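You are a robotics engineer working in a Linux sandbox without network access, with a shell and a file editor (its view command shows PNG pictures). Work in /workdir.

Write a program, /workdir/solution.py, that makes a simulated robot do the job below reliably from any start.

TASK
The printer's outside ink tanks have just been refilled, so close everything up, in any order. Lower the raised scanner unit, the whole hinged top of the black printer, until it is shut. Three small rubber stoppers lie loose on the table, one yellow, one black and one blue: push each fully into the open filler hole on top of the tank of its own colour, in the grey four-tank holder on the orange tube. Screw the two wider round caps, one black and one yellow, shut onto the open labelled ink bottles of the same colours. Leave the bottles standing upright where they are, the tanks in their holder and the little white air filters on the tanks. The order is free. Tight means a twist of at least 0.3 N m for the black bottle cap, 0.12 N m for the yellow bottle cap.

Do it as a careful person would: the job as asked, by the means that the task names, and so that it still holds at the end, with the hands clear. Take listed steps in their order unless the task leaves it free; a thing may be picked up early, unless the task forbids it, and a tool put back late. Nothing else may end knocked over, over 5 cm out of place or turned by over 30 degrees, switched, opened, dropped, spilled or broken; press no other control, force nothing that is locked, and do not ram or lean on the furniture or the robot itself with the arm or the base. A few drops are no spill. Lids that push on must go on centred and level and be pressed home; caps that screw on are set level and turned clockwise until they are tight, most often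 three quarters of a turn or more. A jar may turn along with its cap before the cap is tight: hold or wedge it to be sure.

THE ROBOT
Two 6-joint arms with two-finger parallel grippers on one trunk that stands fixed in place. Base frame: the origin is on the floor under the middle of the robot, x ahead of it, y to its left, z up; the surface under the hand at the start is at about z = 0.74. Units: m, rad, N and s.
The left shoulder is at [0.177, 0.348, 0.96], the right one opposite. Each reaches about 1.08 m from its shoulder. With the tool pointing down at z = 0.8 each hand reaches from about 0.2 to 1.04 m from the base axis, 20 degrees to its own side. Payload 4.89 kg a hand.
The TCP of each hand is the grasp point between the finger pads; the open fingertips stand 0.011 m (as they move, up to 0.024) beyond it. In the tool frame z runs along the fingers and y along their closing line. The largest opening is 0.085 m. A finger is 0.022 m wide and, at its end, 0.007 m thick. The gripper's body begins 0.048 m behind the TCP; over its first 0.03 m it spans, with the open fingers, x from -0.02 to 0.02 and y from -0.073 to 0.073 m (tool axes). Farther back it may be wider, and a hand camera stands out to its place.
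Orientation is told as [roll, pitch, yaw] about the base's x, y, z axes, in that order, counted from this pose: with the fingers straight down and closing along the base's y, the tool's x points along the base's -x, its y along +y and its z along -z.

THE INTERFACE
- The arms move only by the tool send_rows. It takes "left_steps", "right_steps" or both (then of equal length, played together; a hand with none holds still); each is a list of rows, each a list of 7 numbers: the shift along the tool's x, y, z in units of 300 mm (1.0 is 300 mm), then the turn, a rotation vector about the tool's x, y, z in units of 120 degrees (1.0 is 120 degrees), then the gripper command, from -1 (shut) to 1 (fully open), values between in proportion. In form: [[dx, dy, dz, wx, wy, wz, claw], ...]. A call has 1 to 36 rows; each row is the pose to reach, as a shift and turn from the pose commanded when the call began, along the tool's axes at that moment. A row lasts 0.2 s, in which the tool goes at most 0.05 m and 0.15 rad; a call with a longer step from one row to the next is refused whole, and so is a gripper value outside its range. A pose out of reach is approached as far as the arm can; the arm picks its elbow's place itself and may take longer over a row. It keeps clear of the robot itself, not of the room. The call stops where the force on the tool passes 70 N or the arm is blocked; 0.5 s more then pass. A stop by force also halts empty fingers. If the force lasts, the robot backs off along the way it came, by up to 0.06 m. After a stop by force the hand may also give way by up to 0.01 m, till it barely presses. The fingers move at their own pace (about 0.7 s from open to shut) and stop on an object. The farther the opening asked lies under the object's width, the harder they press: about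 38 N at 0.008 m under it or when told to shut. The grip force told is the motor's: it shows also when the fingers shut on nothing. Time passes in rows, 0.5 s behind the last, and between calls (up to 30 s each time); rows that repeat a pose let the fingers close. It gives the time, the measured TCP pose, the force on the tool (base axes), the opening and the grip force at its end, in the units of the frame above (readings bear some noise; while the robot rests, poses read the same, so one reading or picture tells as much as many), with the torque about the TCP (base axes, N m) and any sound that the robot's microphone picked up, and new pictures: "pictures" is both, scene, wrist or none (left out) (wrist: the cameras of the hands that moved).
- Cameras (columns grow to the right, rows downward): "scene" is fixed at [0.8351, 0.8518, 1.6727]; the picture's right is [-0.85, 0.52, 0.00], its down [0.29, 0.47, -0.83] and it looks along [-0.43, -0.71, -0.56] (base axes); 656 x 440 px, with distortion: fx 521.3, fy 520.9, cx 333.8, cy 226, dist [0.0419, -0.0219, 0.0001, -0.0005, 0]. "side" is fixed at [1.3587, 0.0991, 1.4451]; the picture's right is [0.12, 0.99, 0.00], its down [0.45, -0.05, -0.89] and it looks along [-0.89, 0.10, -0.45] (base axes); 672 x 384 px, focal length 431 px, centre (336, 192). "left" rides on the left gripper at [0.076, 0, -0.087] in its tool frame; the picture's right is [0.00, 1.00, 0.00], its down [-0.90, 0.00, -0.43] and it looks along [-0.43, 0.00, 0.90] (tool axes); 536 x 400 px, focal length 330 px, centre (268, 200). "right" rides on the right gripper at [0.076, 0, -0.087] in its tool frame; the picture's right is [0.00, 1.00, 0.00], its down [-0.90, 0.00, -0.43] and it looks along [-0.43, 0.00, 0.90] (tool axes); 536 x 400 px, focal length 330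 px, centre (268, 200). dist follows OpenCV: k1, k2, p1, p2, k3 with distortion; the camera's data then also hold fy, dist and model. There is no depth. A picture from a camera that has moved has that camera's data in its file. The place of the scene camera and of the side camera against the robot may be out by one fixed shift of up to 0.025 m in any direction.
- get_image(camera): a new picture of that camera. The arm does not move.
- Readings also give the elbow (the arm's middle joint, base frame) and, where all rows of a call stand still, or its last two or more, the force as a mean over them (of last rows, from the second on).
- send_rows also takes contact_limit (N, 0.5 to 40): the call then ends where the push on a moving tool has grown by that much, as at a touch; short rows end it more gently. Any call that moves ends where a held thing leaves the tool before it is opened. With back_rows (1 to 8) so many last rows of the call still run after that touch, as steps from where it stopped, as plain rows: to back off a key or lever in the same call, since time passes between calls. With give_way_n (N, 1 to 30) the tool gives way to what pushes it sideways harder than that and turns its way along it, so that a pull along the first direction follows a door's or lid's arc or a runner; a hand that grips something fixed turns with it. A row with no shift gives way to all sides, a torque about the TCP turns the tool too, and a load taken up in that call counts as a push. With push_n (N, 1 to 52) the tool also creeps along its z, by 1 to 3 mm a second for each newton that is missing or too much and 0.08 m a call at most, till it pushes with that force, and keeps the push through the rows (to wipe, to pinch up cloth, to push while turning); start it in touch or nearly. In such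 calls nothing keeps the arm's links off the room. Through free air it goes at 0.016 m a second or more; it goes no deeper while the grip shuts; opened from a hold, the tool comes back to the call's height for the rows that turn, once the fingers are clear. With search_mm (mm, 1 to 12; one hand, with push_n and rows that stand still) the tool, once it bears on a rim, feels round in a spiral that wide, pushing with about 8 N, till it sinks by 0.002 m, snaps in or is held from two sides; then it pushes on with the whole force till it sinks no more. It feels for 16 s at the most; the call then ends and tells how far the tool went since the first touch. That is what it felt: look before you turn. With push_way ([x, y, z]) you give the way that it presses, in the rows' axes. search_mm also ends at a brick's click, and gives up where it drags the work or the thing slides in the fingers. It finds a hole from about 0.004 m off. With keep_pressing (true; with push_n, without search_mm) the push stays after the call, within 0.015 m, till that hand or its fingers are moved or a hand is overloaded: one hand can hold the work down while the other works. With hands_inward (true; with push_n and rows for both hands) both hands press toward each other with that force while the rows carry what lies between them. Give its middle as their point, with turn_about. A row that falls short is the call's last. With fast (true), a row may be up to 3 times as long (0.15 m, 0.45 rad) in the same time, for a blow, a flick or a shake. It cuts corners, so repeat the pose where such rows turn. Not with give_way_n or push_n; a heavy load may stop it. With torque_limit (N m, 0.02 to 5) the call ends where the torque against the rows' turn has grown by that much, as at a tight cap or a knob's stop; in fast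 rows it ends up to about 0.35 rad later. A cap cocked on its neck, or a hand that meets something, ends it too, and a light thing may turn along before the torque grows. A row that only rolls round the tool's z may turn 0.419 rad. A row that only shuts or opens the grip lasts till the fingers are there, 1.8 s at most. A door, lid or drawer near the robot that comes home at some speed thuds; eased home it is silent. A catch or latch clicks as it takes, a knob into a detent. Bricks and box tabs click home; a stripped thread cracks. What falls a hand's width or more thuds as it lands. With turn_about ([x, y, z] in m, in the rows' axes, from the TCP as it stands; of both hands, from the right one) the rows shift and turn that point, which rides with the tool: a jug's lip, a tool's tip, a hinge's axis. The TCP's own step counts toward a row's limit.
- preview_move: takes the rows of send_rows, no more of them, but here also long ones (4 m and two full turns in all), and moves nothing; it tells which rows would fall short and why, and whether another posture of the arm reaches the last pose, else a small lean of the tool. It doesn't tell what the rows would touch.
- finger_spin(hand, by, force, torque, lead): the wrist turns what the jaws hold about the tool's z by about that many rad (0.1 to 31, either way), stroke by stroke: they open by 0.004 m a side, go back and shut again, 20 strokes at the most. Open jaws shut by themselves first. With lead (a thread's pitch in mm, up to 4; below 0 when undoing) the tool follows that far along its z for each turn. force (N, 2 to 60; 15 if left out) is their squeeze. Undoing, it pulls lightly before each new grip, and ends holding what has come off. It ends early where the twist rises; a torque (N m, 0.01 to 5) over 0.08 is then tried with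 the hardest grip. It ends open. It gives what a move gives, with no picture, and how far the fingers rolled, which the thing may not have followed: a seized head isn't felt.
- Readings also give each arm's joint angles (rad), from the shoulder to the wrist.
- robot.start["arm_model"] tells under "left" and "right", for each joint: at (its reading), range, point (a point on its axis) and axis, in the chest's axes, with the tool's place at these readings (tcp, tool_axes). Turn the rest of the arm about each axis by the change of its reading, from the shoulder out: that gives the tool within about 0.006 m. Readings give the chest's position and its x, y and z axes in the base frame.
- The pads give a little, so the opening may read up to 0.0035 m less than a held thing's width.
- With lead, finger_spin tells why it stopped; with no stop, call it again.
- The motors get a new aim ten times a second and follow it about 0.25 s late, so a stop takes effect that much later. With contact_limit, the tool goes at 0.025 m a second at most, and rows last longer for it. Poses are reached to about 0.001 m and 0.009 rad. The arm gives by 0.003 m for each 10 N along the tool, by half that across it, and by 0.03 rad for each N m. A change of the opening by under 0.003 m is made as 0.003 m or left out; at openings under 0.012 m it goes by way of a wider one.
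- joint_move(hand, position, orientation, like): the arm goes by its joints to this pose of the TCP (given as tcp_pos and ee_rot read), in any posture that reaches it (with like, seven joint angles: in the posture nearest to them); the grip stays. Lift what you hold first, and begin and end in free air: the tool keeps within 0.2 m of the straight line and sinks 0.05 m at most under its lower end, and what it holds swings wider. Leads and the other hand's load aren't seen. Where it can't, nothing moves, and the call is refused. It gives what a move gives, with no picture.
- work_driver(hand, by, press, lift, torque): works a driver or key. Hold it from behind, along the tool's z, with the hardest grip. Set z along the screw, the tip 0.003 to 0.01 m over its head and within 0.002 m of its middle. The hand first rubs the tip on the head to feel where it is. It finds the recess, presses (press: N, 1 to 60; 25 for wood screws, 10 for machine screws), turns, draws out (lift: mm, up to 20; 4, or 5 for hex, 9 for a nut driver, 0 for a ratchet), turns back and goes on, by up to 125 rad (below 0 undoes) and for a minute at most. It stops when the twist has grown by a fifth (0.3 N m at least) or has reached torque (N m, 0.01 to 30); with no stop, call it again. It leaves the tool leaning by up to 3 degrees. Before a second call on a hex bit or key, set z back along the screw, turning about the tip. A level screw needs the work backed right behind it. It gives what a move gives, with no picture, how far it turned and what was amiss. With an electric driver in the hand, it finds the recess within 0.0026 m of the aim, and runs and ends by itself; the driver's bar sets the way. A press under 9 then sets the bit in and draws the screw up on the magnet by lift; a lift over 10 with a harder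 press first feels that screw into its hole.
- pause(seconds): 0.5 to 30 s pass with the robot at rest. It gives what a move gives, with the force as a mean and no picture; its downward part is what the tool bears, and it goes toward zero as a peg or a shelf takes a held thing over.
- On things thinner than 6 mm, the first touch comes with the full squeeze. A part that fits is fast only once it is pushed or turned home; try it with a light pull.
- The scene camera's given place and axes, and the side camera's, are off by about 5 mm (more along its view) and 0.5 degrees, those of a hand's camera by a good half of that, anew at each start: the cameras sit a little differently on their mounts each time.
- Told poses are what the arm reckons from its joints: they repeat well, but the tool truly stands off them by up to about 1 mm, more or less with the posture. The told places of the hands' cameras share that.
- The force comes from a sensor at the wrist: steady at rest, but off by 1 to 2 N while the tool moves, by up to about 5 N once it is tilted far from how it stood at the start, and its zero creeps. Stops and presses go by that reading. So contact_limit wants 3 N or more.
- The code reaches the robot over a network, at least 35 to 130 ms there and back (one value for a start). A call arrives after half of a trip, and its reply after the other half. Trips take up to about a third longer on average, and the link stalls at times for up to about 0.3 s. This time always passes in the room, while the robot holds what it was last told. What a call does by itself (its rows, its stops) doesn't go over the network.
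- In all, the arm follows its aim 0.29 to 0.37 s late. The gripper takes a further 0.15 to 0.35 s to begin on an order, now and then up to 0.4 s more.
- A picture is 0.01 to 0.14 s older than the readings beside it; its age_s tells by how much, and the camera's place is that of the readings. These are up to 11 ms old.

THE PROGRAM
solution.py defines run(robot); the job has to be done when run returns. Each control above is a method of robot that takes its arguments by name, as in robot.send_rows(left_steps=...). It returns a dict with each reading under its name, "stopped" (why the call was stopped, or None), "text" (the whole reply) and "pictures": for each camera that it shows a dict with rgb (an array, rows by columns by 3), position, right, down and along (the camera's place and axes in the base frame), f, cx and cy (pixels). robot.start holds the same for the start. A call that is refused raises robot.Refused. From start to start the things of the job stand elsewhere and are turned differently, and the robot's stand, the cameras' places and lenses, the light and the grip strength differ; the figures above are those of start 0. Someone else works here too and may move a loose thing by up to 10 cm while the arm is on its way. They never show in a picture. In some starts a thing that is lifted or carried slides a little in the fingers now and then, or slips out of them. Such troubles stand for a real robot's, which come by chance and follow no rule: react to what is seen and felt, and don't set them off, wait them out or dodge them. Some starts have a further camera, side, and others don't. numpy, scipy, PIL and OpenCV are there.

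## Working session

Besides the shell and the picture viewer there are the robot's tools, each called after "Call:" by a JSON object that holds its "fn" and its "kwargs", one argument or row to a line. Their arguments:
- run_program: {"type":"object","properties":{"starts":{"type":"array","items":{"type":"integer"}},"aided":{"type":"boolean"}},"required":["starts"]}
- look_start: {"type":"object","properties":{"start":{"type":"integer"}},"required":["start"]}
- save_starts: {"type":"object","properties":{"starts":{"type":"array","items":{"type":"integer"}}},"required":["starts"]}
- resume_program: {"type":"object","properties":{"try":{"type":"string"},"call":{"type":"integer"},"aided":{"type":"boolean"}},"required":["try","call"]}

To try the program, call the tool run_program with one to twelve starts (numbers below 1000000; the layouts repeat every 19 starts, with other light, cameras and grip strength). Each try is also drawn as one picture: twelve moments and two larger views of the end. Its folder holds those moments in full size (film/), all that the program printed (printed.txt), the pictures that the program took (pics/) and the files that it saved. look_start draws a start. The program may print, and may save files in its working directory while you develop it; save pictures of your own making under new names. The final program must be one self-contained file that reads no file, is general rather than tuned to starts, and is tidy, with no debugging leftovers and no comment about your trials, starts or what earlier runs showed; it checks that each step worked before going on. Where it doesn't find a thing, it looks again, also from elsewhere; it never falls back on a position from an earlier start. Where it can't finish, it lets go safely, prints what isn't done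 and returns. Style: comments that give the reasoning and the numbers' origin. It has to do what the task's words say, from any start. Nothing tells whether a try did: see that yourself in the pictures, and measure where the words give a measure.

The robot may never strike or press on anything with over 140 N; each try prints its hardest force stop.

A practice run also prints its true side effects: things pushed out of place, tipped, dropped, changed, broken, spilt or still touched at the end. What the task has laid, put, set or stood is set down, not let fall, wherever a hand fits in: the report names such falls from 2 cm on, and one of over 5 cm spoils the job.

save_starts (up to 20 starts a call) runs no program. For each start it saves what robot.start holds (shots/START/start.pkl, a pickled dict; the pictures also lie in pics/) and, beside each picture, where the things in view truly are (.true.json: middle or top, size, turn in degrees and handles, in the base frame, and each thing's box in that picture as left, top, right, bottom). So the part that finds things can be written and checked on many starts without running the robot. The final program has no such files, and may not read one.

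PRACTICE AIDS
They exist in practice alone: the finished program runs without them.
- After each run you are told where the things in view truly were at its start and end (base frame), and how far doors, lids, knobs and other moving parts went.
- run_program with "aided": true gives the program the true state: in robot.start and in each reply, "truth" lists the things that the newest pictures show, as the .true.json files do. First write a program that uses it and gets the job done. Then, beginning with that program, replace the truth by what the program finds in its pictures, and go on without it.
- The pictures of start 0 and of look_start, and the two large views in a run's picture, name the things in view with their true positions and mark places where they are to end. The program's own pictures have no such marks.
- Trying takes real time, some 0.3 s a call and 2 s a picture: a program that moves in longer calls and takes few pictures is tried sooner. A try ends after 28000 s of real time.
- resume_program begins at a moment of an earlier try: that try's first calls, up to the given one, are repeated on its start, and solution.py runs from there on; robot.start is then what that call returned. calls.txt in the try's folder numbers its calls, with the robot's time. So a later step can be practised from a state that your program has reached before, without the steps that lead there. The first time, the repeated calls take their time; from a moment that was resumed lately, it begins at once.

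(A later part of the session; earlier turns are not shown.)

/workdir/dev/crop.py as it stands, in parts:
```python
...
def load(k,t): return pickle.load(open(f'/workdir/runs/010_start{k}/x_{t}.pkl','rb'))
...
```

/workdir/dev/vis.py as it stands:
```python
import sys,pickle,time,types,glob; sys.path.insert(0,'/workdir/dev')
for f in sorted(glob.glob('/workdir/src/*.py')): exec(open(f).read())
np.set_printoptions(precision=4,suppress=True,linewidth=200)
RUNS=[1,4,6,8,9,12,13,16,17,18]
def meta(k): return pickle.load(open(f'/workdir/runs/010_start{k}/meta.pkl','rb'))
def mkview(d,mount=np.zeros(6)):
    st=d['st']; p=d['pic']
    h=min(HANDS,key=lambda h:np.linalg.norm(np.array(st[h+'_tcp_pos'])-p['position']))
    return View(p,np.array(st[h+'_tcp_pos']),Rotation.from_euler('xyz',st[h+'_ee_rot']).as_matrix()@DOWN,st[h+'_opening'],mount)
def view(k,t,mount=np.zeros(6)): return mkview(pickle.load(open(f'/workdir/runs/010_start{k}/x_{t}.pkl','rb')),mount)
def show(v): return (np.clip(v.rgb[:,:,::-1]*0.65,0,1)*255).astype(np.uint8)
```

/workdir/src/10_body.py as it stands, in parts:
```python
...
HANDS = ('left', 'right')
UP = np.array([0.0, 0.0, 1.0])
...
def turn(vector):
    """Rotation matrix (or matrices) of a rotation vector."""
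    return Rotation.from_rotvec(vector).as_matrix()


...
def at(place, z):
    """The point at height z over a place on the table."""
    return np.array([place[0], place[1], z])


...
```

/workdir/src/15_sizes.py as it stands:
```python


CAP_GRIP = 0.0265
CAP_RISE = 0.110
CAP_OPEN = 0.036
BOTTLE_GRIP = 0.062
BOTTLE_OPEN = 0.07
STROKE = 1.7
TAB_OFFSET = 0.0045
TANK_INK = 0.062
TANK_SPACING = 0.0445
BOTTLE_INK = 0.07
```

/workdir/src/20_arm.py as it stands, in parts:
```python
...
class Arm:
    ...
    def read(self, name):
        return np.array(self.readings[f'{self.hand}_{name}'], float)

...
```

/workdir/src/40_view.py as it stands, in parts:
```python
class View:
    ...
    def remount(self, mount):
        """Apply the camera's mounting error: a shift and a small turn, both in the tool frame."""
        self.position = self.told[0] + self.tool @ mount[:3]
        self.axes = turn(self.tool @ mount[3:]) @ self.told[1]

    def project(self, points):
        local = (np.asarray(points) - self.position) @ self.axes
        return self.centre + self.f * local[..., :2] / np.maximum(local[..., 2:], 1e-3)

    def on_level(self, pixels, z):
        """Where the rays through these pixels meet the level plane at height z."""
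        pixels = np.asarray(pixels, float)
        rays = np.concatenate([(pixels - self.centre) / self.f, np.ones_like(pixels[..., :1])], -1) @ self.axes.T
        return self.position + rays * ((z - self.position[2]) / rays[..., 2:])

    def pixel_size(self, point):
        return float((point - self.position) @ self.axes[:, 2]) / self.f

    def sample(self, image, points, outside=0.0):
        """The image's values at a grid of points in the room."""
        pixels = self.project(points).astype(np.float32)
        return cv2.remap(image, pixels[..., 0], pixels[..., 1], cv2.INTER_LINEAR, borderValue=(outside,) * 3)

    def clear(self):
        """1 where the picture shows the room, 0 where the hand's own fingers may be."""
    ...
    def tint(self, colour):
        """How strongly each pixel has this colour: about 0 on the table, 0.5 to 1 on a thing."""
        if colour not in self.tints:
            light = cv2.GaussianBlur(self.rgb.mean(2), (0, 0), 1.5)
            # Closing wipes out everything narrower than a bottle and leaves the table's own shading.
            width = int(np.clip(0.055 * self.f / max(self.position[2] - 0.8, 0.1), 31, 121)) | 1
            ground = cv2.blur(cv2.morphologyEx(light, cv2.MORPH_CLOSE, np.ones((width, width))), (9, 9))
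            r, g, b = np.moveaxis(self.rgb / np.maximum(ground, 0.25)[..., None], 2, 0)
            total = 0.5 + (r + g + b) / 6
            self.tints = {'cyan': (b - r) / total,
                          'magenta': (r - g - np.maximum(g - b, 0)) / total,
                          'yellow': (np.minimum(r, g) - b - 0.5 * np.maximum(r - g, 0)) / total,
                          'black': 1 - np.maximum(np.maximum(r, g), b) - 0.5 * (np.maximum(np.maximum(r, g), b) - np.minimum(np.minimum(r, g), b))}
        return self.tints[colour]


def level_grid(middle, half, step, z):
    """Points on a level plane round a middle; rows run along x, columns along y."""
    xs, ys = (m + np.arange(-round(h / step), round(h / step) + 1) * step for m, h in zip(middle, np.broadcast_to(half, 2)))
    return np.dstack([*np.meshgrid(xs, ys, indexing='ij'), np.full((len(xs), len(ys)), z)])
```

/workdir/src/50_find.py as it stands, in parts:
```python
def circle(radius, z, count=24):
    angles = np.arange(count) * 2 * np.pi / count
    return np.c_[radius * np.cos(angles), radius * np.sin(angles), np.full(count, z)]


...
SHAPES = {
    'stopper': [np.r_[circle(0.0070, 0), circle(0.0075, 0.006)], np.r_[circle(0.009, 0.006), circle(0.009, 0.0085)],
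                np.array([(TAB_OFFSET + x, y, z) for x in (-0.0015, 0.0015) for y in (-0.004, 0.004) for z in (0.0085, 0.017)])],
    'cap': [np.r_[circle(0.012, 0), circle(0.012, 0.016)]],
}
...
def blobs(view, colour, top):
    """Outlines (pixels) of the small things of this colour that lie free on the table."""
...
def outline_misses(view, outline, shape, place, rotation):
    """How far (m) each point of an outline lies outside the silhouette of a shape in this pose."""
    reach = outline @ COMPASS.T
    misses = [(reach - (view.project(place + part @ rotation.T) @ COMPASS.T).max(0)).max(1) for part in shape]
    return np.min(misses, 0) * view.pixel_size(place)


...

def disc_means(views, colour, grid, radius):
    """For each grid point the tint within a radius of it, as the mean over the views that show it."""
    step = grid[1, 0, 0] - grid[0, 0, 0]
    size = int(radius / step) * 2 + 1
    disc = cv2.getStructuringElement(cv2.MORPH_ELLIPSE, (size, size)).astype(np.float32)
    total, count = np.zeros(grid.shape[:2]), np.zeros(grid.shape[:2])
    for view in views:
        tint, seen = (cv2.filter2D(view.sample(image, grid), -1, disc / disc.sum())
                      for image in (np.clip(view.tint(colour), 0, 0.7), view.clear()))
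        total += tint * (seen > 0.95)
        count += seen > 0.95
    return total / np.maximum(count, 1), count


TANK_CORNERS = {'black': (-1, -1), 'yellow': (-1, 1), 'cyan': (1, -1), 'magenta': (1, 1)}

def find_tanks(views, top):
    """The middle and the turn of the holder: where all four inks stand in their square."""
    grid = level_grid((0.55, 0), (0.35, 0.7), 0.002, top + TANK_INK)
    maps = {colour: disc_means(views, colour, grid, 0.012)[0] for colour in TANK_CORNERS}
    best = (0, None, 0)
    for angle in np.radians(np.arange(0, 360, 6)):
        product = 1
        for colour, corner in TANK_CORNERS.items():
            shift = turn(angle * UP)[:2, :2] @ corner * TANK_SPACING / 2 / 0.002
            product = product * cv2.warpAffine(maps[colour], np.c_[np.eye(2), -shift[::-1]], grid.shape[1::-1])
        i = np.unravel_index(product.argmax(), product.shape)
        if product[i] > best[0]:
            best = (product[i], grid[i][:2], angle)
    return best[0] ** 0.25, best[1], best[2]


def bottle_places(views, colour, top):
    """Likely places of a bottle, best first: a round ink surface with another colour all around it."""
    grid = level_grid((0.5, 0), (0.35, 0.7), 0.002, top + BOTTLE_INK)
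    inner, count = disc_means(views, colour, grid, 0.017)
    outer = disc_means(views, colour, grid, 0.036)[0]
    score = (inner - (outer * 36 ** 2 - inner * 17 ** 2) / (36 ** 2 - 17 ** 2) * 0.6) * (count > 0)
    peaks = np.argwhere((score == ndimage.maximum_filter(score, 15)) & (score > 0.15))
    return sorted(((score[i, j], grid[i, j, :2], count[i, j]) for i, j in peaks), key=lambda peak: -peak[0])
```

```bash
cd /workdir && python - <<'E'
s=open('src/40_view.py').read()
i=s.index("            self.tints = {'cyan'"); j=s.index("        return self.tints[colour]")
s=s[:i]+"""            most, least = np.maximum(np.maximum(r, g), b), np.minimum(np.minimum(r, g), b)
            self.tints = {'cyan': (b - r) / total,
                          'magenta': (r - g - np.maximum(g - b, 0)) / total,
                          'yellow': (np.minimum(r, g) - b - 0.5 * np.maximum(r - g, 0)) / total,
                          'black': 1 - most - 0.5 * (most - least),
                          'pale': ((light > 0.33) & (most - least < 0.35 * most)).astype(np.float32)}
"""+s[j:]
open('src/40_view.py','w').write(s)
s=open('src/50_find.py').read()
i=s.index("def disc_means"); j=s.index("TANK_CORNERS =")
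s=s[:i]+'''def ring_means(view, colour, grid, outer, inner=-1):
    """For each grid point the mean tint between two radii round it; nan where the view hides most of that."""
    step = grid[1, 0, 0] - grid[0, 0, 0]
    span = np.arange(-int(outer / step), int(outer / step) + 1) * step
    radii = np.hypot(*np.meshgrid(span, span))
    kernel = ((radii <= outer) & (radii > inner)).astype(np.float32)
    seen = view.sample(view.clear(), grid)
    total, share = (cv2.filter2D(image, -1, kernel / kernel.sum())
                    for image in (seen * view.sample(np.clip(view.tint(colour), 0, 1), grid), seen))
    return np.where(share > 0.7, total / np.maximum(share, 0.1), np.nan)


def over_views(maps):
    """The mean of maps that have gaps, with half a vote for 0, so that one view alone counts for less."""
    return np.nansum(maps, 0) / (np.isfinite(maps).sum(0) + 0.5)


'''+s[j:]
s=s.replace("disc_means(views, colour, grid, 0.012)[0] for","over_views([ring_means(view, colour, grid, 0.012) for view in views]) for")
i=s.index("def bottle_places")
s=s[:i]+'''def bottle_places(views, colour, top):
    """Likely places of a bottle, best first: a round ink surface with the pale table all around it."""
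    grid = level_grid((0.5, 0), (0.35, 0.7), 0.002, top + BOTTLE_INK)
    ink = over_views([np.minimum(ring_means(view, colour, grid, 0.017), 0.75) for view in views])
    around = over_views([ring_means(view, 'pale', grid, 0.055, 0.03) for view in views])
    score = ink * np.clip(around / 0.55, 0, 1) ** 2
    peaks = np.argwhere((score == ndimage.maximum_filter(score, 21)) & (score > 0.2))
    return sorted(((score[i, j], grid[i, j, :2]) for i, j in peaks), key=lambda peak: -peak[0])
'''
open('src/50_find.py','w').write(s)
E
sed -i 's/TANK_INK = 0.062/TANK_INK = 0.045/' src/15_sizes.py
cat > dev/v2.py <<'E'
exec(open('/workdir/dev/vis.py').read())
for k in RUNS:
    m=meta(k); c=m['c']; V=[view(k,t) for t in ('s0','s2','s3','s1')]; t0=time.time()
    s,p,a=find_tanks(V,0.74); print(k,'tanks %.2f'%s,((p-c)*1000).round(),np.degrees(a).round())
    for col in ('black','yellow'):
        print('   bottle',col,[('%.2f'%s,((p-m['T'][col+' ink bottle'][:2])*1000).round().astype(int).tolist()) for s,p in bottle_places(V,col,0.74)[:5] if np.linalg.norm(p-c)>0.055])
print(time.time()-t0)
E
python dev/v2.py
```

```text
1 tanks 0.62 [-2. -6.] 0.0
   bottle black [('0.59', [-3, -1]), ('0.58', [463, 219]), ('0.50', [339, -193]), ('0.50', [341, -193]), ('0.50', [341, -191])]
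   bottle yellow [('0.59', [1, -6])]
4 tanks 0.59 [0. 0.] 0.0
   bottle black [('0.60', [-8, -4]), ('0.60', [-8, -2]), ('0.60', [-8, 0]), ('0.60', [-6, -8]), ('0.60', [-6, -6])]
   bottle yellow [('0.60', [0, -1])]
6 tanks 0.64 [-2.  0.] 0.0
   bottle black [('0.60', [-10, -3]), ('0.60', [-10, -1]), ('0.60', [-10, 1]), ('0.60', [-8, -5]), ('0.60', [-8, -3])]
   bottle yellow [('0.60', [-3, 1])]
8 tanks 0.69 [-2. -4.] 0.0
   bottle black [('0.64', [-2, -3]), ('0.64', [-2, -1]), ('0.60', [188, -349]), ('0.60', [190, -351]), ('0.60', [190, -349])]
   bottle yellow [('0.61', [-2, -2]), ('0.20', [146, 342])]
9 tanks 0.60 [-4.  2.] 0.0
   bottle black [('0.60', [-5, 5]), ('0.60', [-5, 7]), ('0.60', [-5, 9]), ('0.60', [-3, 3]), ('0.60', [-3, 5])]
   bottle yellow [('0.62', [-3, 0])]
12 tanks 0.58 [-0. -2.] 0.0
   bottle black [('0.60', [-1, -4]), ('0.60', [-1, -2]), ('0.60', [-1, 0]), ('0.60', [-1, 2]), ('0.60', [1, -6])]
   bottle yellow [('0.60', [-10, 0]), ('0.60', [-10, 2]), ('0.60', [-8, -2]), ('0.60', [-8, 0]), ('0.60', [-8, 2])]
13 tanks 0.63 [ 2. -2.] 0.0
   bottle black [('0.64', [-2, -3]), ('0.64', [-2, -1]), ('0.64', [-2, 1]), ('0.64', [-2, 3]), ('0.64', [0, -3])]
   bottle yellow [('0.67', [2, -1]), ('0.67', [4, -3]), ('0.67', [4, -1]), ('0.67', [4, 1])]
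16 tanks 0.57 [ 2. -2.] 0.0
   bottle black [('0.64', [-6, 0]), ('0.64', [-6, 2]), ('0.64', [-6, 4]), ('0.64', [-6, 6]), ('0.64', [-4, -2])]
   bottle yellow [('0.63', [0, 2])]
17 tanks 0.62 [-4.  2.] 0.0
   bottle black [('0.62', [-5, 0]), ('0.60', [173, -320]), ('0.60', [175, -322]), ('0.60', [175, -320]), ('0.60', [177, -324])]
   bottle yellow [('0.62', [-2, 3])]
18 tanks 0.63 [0. 0.] 0.0
   bottle black [('0.64', [-2, -5]), ('0.64', [-2, -3]), ('0.64', [0, -5]), ('0.64', [0, -3]), ('0.64', [2, -3])]
   bottle yellow [('0.63', [3, 3])]
1.1155073642730713
```

```bash
cd /workdir && cat >> src/50_find.py <<'E'


def edge_votes(view, image, grid, radius, squareness=2.0, signed=True):
    """For each grid point, how well a level outline round it lies on an edge of the image. The outline
    is a circle or, with a squareness over 2, a rounded square. Signed: the inside must be the higher."""
    normals = circle(1, 0, 40)
    rim = normals / (np.abs(normals) ** squareness).sum(1, keepdims=True) ** (1 / squareness) * abs(radius)
    normals = np.sign(rim) * np.abs(rim) ** (squareness - 1)
    normals *= np.sign(radius) * 1.2 * view.pixel_size(grid[0, 0]) / np.linalg.norm(normals, axis=1, keepdims=True)
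    points = grid.reshape(-1, 1, 3) + rim
    step = view.sample(image, points - normals) - view.sample(image, points + normals)
    if not signed:
        step = np.linalg.norm(step, axis=2)
    return (np.tanh(step / 0.2) * view.sample(view.clear(), points)).mean(1).reshape(grid.shape[:2])
E
cat > dev/v3.py <<'E'
exec(open('/workdir/dev/vis.py').read())
def near(v,col,p):
    o=blobs(v,col,0.74); return min(o,key=lambda o:np.linalg.norm(v.on_level(o.mean(0),0.748)[:2]-p))
M={}
for k in RUNS:
    c=meta(k)['c']; obs=[]
    for t,col,kind,o,az in (('sc0','cyan','stopper',(-0.2,-0.02),-45),('sk0','black','stopper',(-0.14,-0.08),-135),('sy0','yellow','stopper',(-0.16,0.05),135),('cy0','yellow','cap',(-0.22,0.18),0),('cy1','yellow','cap',(-0.22,0.18),0)):
        for t2 in ('sc0','sk0','sy0','cy0','cy1','t5','t6','t1','t2','t3','t4','by2','by1','by3'):
            v=view(k,t2); 
            try: ol=near(v,col,c+o)
            except ValueError: continue
            if np.linalg.norm(v.on_level(ol.mean(0),0.748)[:2]-c-o)<0.008 and t!='cy1': obs.append((v,ol,kind,c+o,np.radians(az),t+'@'+t2))
    def res(x,split=False):
        r=[]
        for v,ol,kind,p,az,_ in obs:
            v.remount(x[:6]); r.append(outline_misses(v,ol,SHAPES[kind],at(p,0.74),turn(az*UP))*1000-x[6]*v.pixel_size(at(p,0.74))*1000)
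        if split: return r
        return np.r_[np.concatenate([a/np.sqrt(len(a))*3 for a in r]),x[:3]/0.003,x[3:6]/0.005]
    s=least_squares(res,np.zeros(7),x_scale=[1e-3]*3+[5e-3]*3+[1],loss='soft_l1',f_scale=0.3)
    r=res(s.x,True); print(k,len(obs),(s.x[:3]*1000).round(1),np.degrees(s.x[3:6]).round(2),s.x[6].round(2),'rms',np.array([np.sqrt((a**2).mean()) for a in r]).round(1))
    M[k]=s.x[:6]
pickle.dump(M,open('dev/mounts.pkl','wb'))
E
python dev/v3.py
```

```text
1 25 [ 1.7  3.9 -2. ] [-0.15  0.07 -0.08] -0.5 rms [0.2 0.4 0.3 0.6 0.9 0.6 0.4 0.7 0.6 2.2 0.8 3.2 3.  0.4 0.5 0.2 0.4 0.9 0.4 0.2 0.7 0.9 0.7 1.3 0.9]
4 29 [0.1 2.  3. ] [ 0.09 -0.02 -0.12] -0.72 rms [0.4 0.4 0.3 0.9 0.7 0.9 0.7 1.2 0.5 0.5 0.6 0.6 0.5 0.7 1.5 0.5 0.7 0.9 0.6 0.9 0.9 0.4 0.2 1.  0.7 0.9 0.9 1.4 1.1]
6 31 [-0.3 -1.2 -1.4] [-0.01 -0.11 -0.19] -0.77 rms [0.3 0.3 1.6 0.5 0.8 0.2 0.3 0.3 0.4 0.4 0.4 0.2 0.3 0.6 0.5 0.4 0.4 0.5 0.1 0.3 0.3 0.5 0.3 0.2 0.5 0.3 0.9 0.7 0.6 1.  0.7]
8 33 [-2.3  4.   0.9] [ 0.26 -0.05  0.11] -0.53 rms [0.2 0.3 0.3 0.3 0.4 0.7 0.5 0.6 0.8 0.4 0.3 0.3 0.4 2.4 0.4 0.4 0.4 0.2 2.7 0.4 0.4 0.5 0.4 0.4 0.4 0.3 0.3 0.4 0.7 0.9 0.7 0.9 0.4]
9 30 [ 1.5  1.6 -3.3] [-0.12 -0.01 -0.24] -0.59 rms [0.3 0.3 0.2 0.3 0.5 0.5 0.3 0.6 0.4 0.3 0.3 0.3 0.3 0.6 0.5 0.3 0.3 0.2 0.2 0.4 0.4 0.3 0.9 0.4 0.5 0.8 0.4 1.2 0.5 0.4]
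12 25 [ 0.8 -1.9 -1. ] [-0.13 -0.65 -0.17] -0.48 rms [0.1 0.3 0.2 0.6 0.7 0.9 0.6 0.4 0.2 0.5 0.4 0.5 1.2 0.8 0.5 0.7 0.5 0.4 1.1 0.3 0.4 1.3 1.1 0.6 1.8]
13 34 [ 3.6  0.5 -6.4] [-0.06  0.1   0.17] -0.69 rms [0.2 0.3 0.2 0.4 0.5 0.7 1.  1.  0.4 0.3 0.3 0.3 2.7 0.5 2.4 3.  0.3 0.3 0.4 0.2 0.3 0.2 0.1 0.2 1.3 0.3 0.2 0.3 0.5 0.7 0.9 0.7 1.  0.4]
16 34 [ 1.3 -1.6  0.5] [ 0.06 -0.11 -0.12] -0.7 rms [0.6 0.5 0.2 0.3 0.9 0.6 0.6 0.4 0.9 0.9 0.6 0.6 0.4 0.3 0.6 0.7 0.6 0.4 0.8 0.7 0.8 0.5 0.3 0.4 0.3 0.5 0.8 1.3 1.  0.6 1.8 1.1 1.2 1.1]
17 28 [ 2.  -0.8 -6.7] [ 0.12 -0.04  0.25] -0.7 rms [0.5 0.6 0.3 0.4 0.9 0.5 0.3 0.7 0.5 0.6 0.9 0.5 1.3 0.9 0.8 0.9 0.3 0.3 0.3 0.3 0.3 1.5 3.4 0.7 1.7 1.3 1.9 3.5]
18 25 [-0.5 -0.5 -0.5] [0.17 0.43 0.07] -0.73 rms [0.5 0.4 0.2 0.4 0.5 0.3 0.7 0.5 0.4 0.6 0.6 1.  1.1 0.6 0.5 0.1 0.2 0.6 0.2 0.6 0.9 0.6 1.  0.4 0.8]
```

```bash
cd /workdir && cat > dev/v4.py <<'E'
exec(open('/workdir/dev/vis.py').read())
for k in range(19):
    s=pickle.load(open(f'shots/{k}/start.pkl','rb'))
    print(k,[(h,{a:(b.shape if a=='rgb' else b) for a,b in s['pictures'][h].items() if a not in('position','right','down','along')}) for h in HANDS]) if k<6 or any('dist' in s['pictures'][h] for h in HANDS) else 0
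M=pickle.load(open('dev/mounts.pkl','rb')); rows=[]
for t,col,kind,o,az in (('sc0','cyan','stopper',(-0.2,-0.02),-45),('sk0','black','stopper',(-0.14,-0.08),-135),('sy0','yellow','stopper',(-0.16,0.05),135),('cy0','yellow','cap',(-0.22,0.18),0)):
    row=[]
    for k,t2 in ((1,t),(6,t),(12,t),(13,t),(16,'cy1'),(18,'t6'),(8,'t6')):
        c=meta(k)['c']; v=view(k,t2,M[k]); P=at(c+o,0.74); u=v.project(P+0.008*UP); S=6; A=np.array([[S,0,135-S*u[0]],[0,S,135-S*u[1]]])
        im=cv2.warpAffine(show(v),A,(270,270),flags=cv2.INTER_CUBIC)
        for ol in blobs(v,col,0.74):
            for p in ol*S+A[:,2]: cv2.circle(im,(int(p[0]),int(p[1])),1,(0,0,255),-1)
        for part in SHAPES[kind]:
            h=cv2.convexHull((v.project(P+part@turn(np.radians(az)*UP).T)*S+A[:,2]).astype(np.int32)); cv2.polylines(im,[h],True,(0,255,0),1)
        row.append(im)
    rows.append(np.hstack(row))
cv2.imwrite('v/a.png',np.vstack(rows))
E
python dev/v4.py
```

```text
0 [('left', {'f': 330.4, 'cx': 268.0, 'cy': 200.0, 'age_s': 0.023, 'rgb': (400, 536, 3)}), ('right', {'f': 330.4, 'cx': 268.0, 'cy': 200.0, 'age_s': 0.029, 'rgb': (400, 536, 3)})]
1 [('left', {'f': 330.4, 'cx': 268.0, 'cy': 200.0, 'age_s': 0.054, 'rgb': (400, 536, 3)}), ('right', {'f': 330.4, 'cx': 268.0, 'cy': 200.0, 'age_s': 0.028, 'rgb': (400, 536, 3)})]
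2 [('left', {'f': 330.4, 'cx': 268.0, 'cy': 200.0, 'age_s': 0.104, 'rgb': (400, 536, 3)}), ('right', {'f': 330.4, 'cx': 268.0, 'cy': 200.0, 'age_s': 0.113, 'rgb': (400, 536, 3)})]
3 [('left', {'f': 330.4, 'cx': 268.0, 'cy': 200.0, 'age_s': 0.033, 'rgb': (400, 536, 3)}), ('right', {'f': 330.4, 'cx': 268.0, 'cy': 200.0, 'age_s': 0.041, 'rgb': (400, 536, 3)})]
4 [('left', {'f': 330.4, 'cx': 268.0, 'cy': 200.0, 'age_s': 0.031, 'rgb': (400, 536, 3)}), ('right', {'f': 330.4, 'cx': 268.0, 'cy': 200.0, 'age_s': 0.031, 'rgb': (400, 536, 3)})]
5 [('left', {'f': 330.4, 'cx': 268.0, 'cy': 200.0, 'age_s': 0.016, 'rgb': (400, 536, 3)}), ('right', {'f': 330.4, 'cx': 268.0, 'cy': 200.0, 'age_s': 0.019, 'rgb': (400, 536, 3)})]
```

View /workdir/v/a.png

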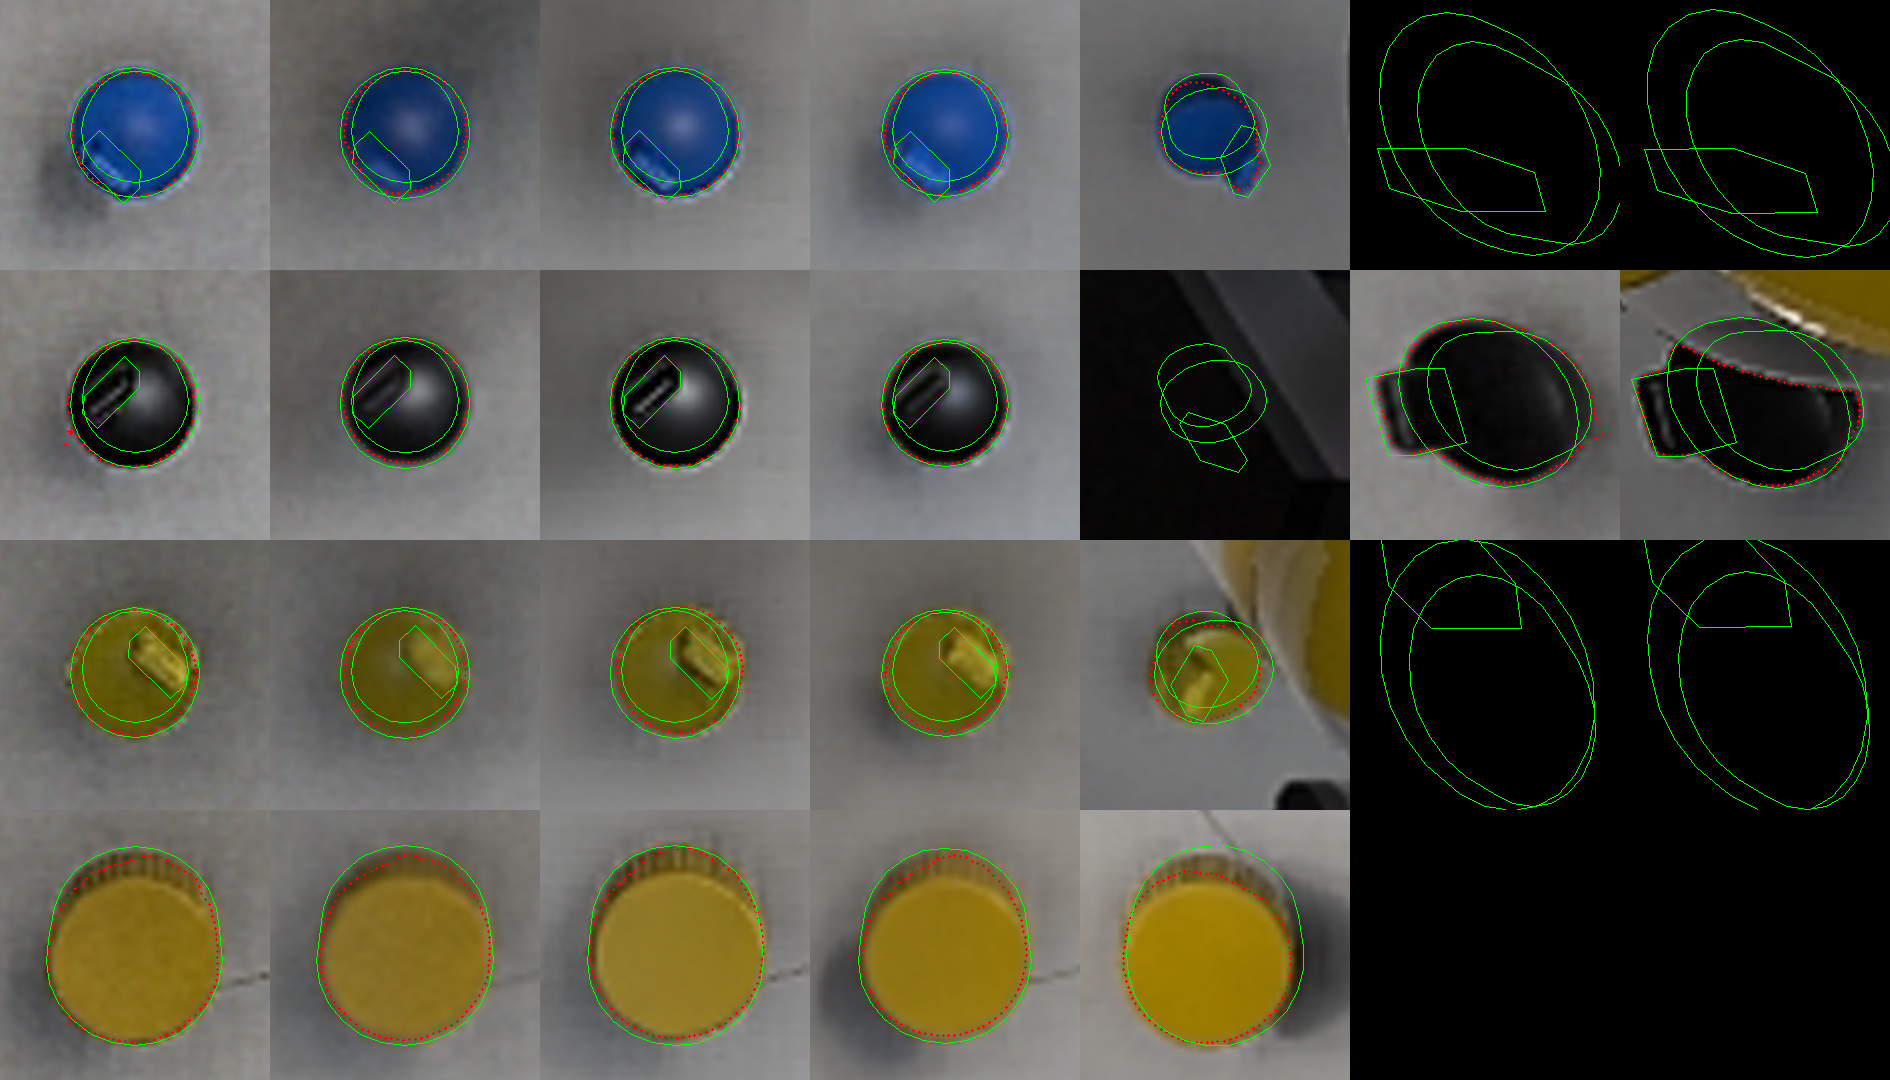

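```bash
cd /workdir && python - <<'E'
import pickle,numpy as np,cv2
ims=[]
for run,tags in (('015_start5','cyan0,cyan2,cyan3,cyan4,cyan8'),('015_start5','black0,black2,black3,black4,black8'),('013_start5','yc_b0,yc_l,yc_o,bc_l,bc_o')):
    row=[]
    for t in tags.split(','):
        d=pickle.load(open(f'runs/{run}/x_{t}.pkl','rb')); im=d['pic']['rgb'][150:330,178:358,::-1]
        im=cv2.resize(im,None,fx=2.1,fy=2.1,interpolation=cv2.INTER_CUBIC); im=(255*(im/255.)**0.7).astype(np.uint8); cv2.putText(im,t,(5,20),0,0.7,(0,255,0),2); row.append(im)
    ims.append(np.hstack(row))
cv2.imwrite('v/a.png',np.vstack(ims))
E
```

```text
(no output)
```

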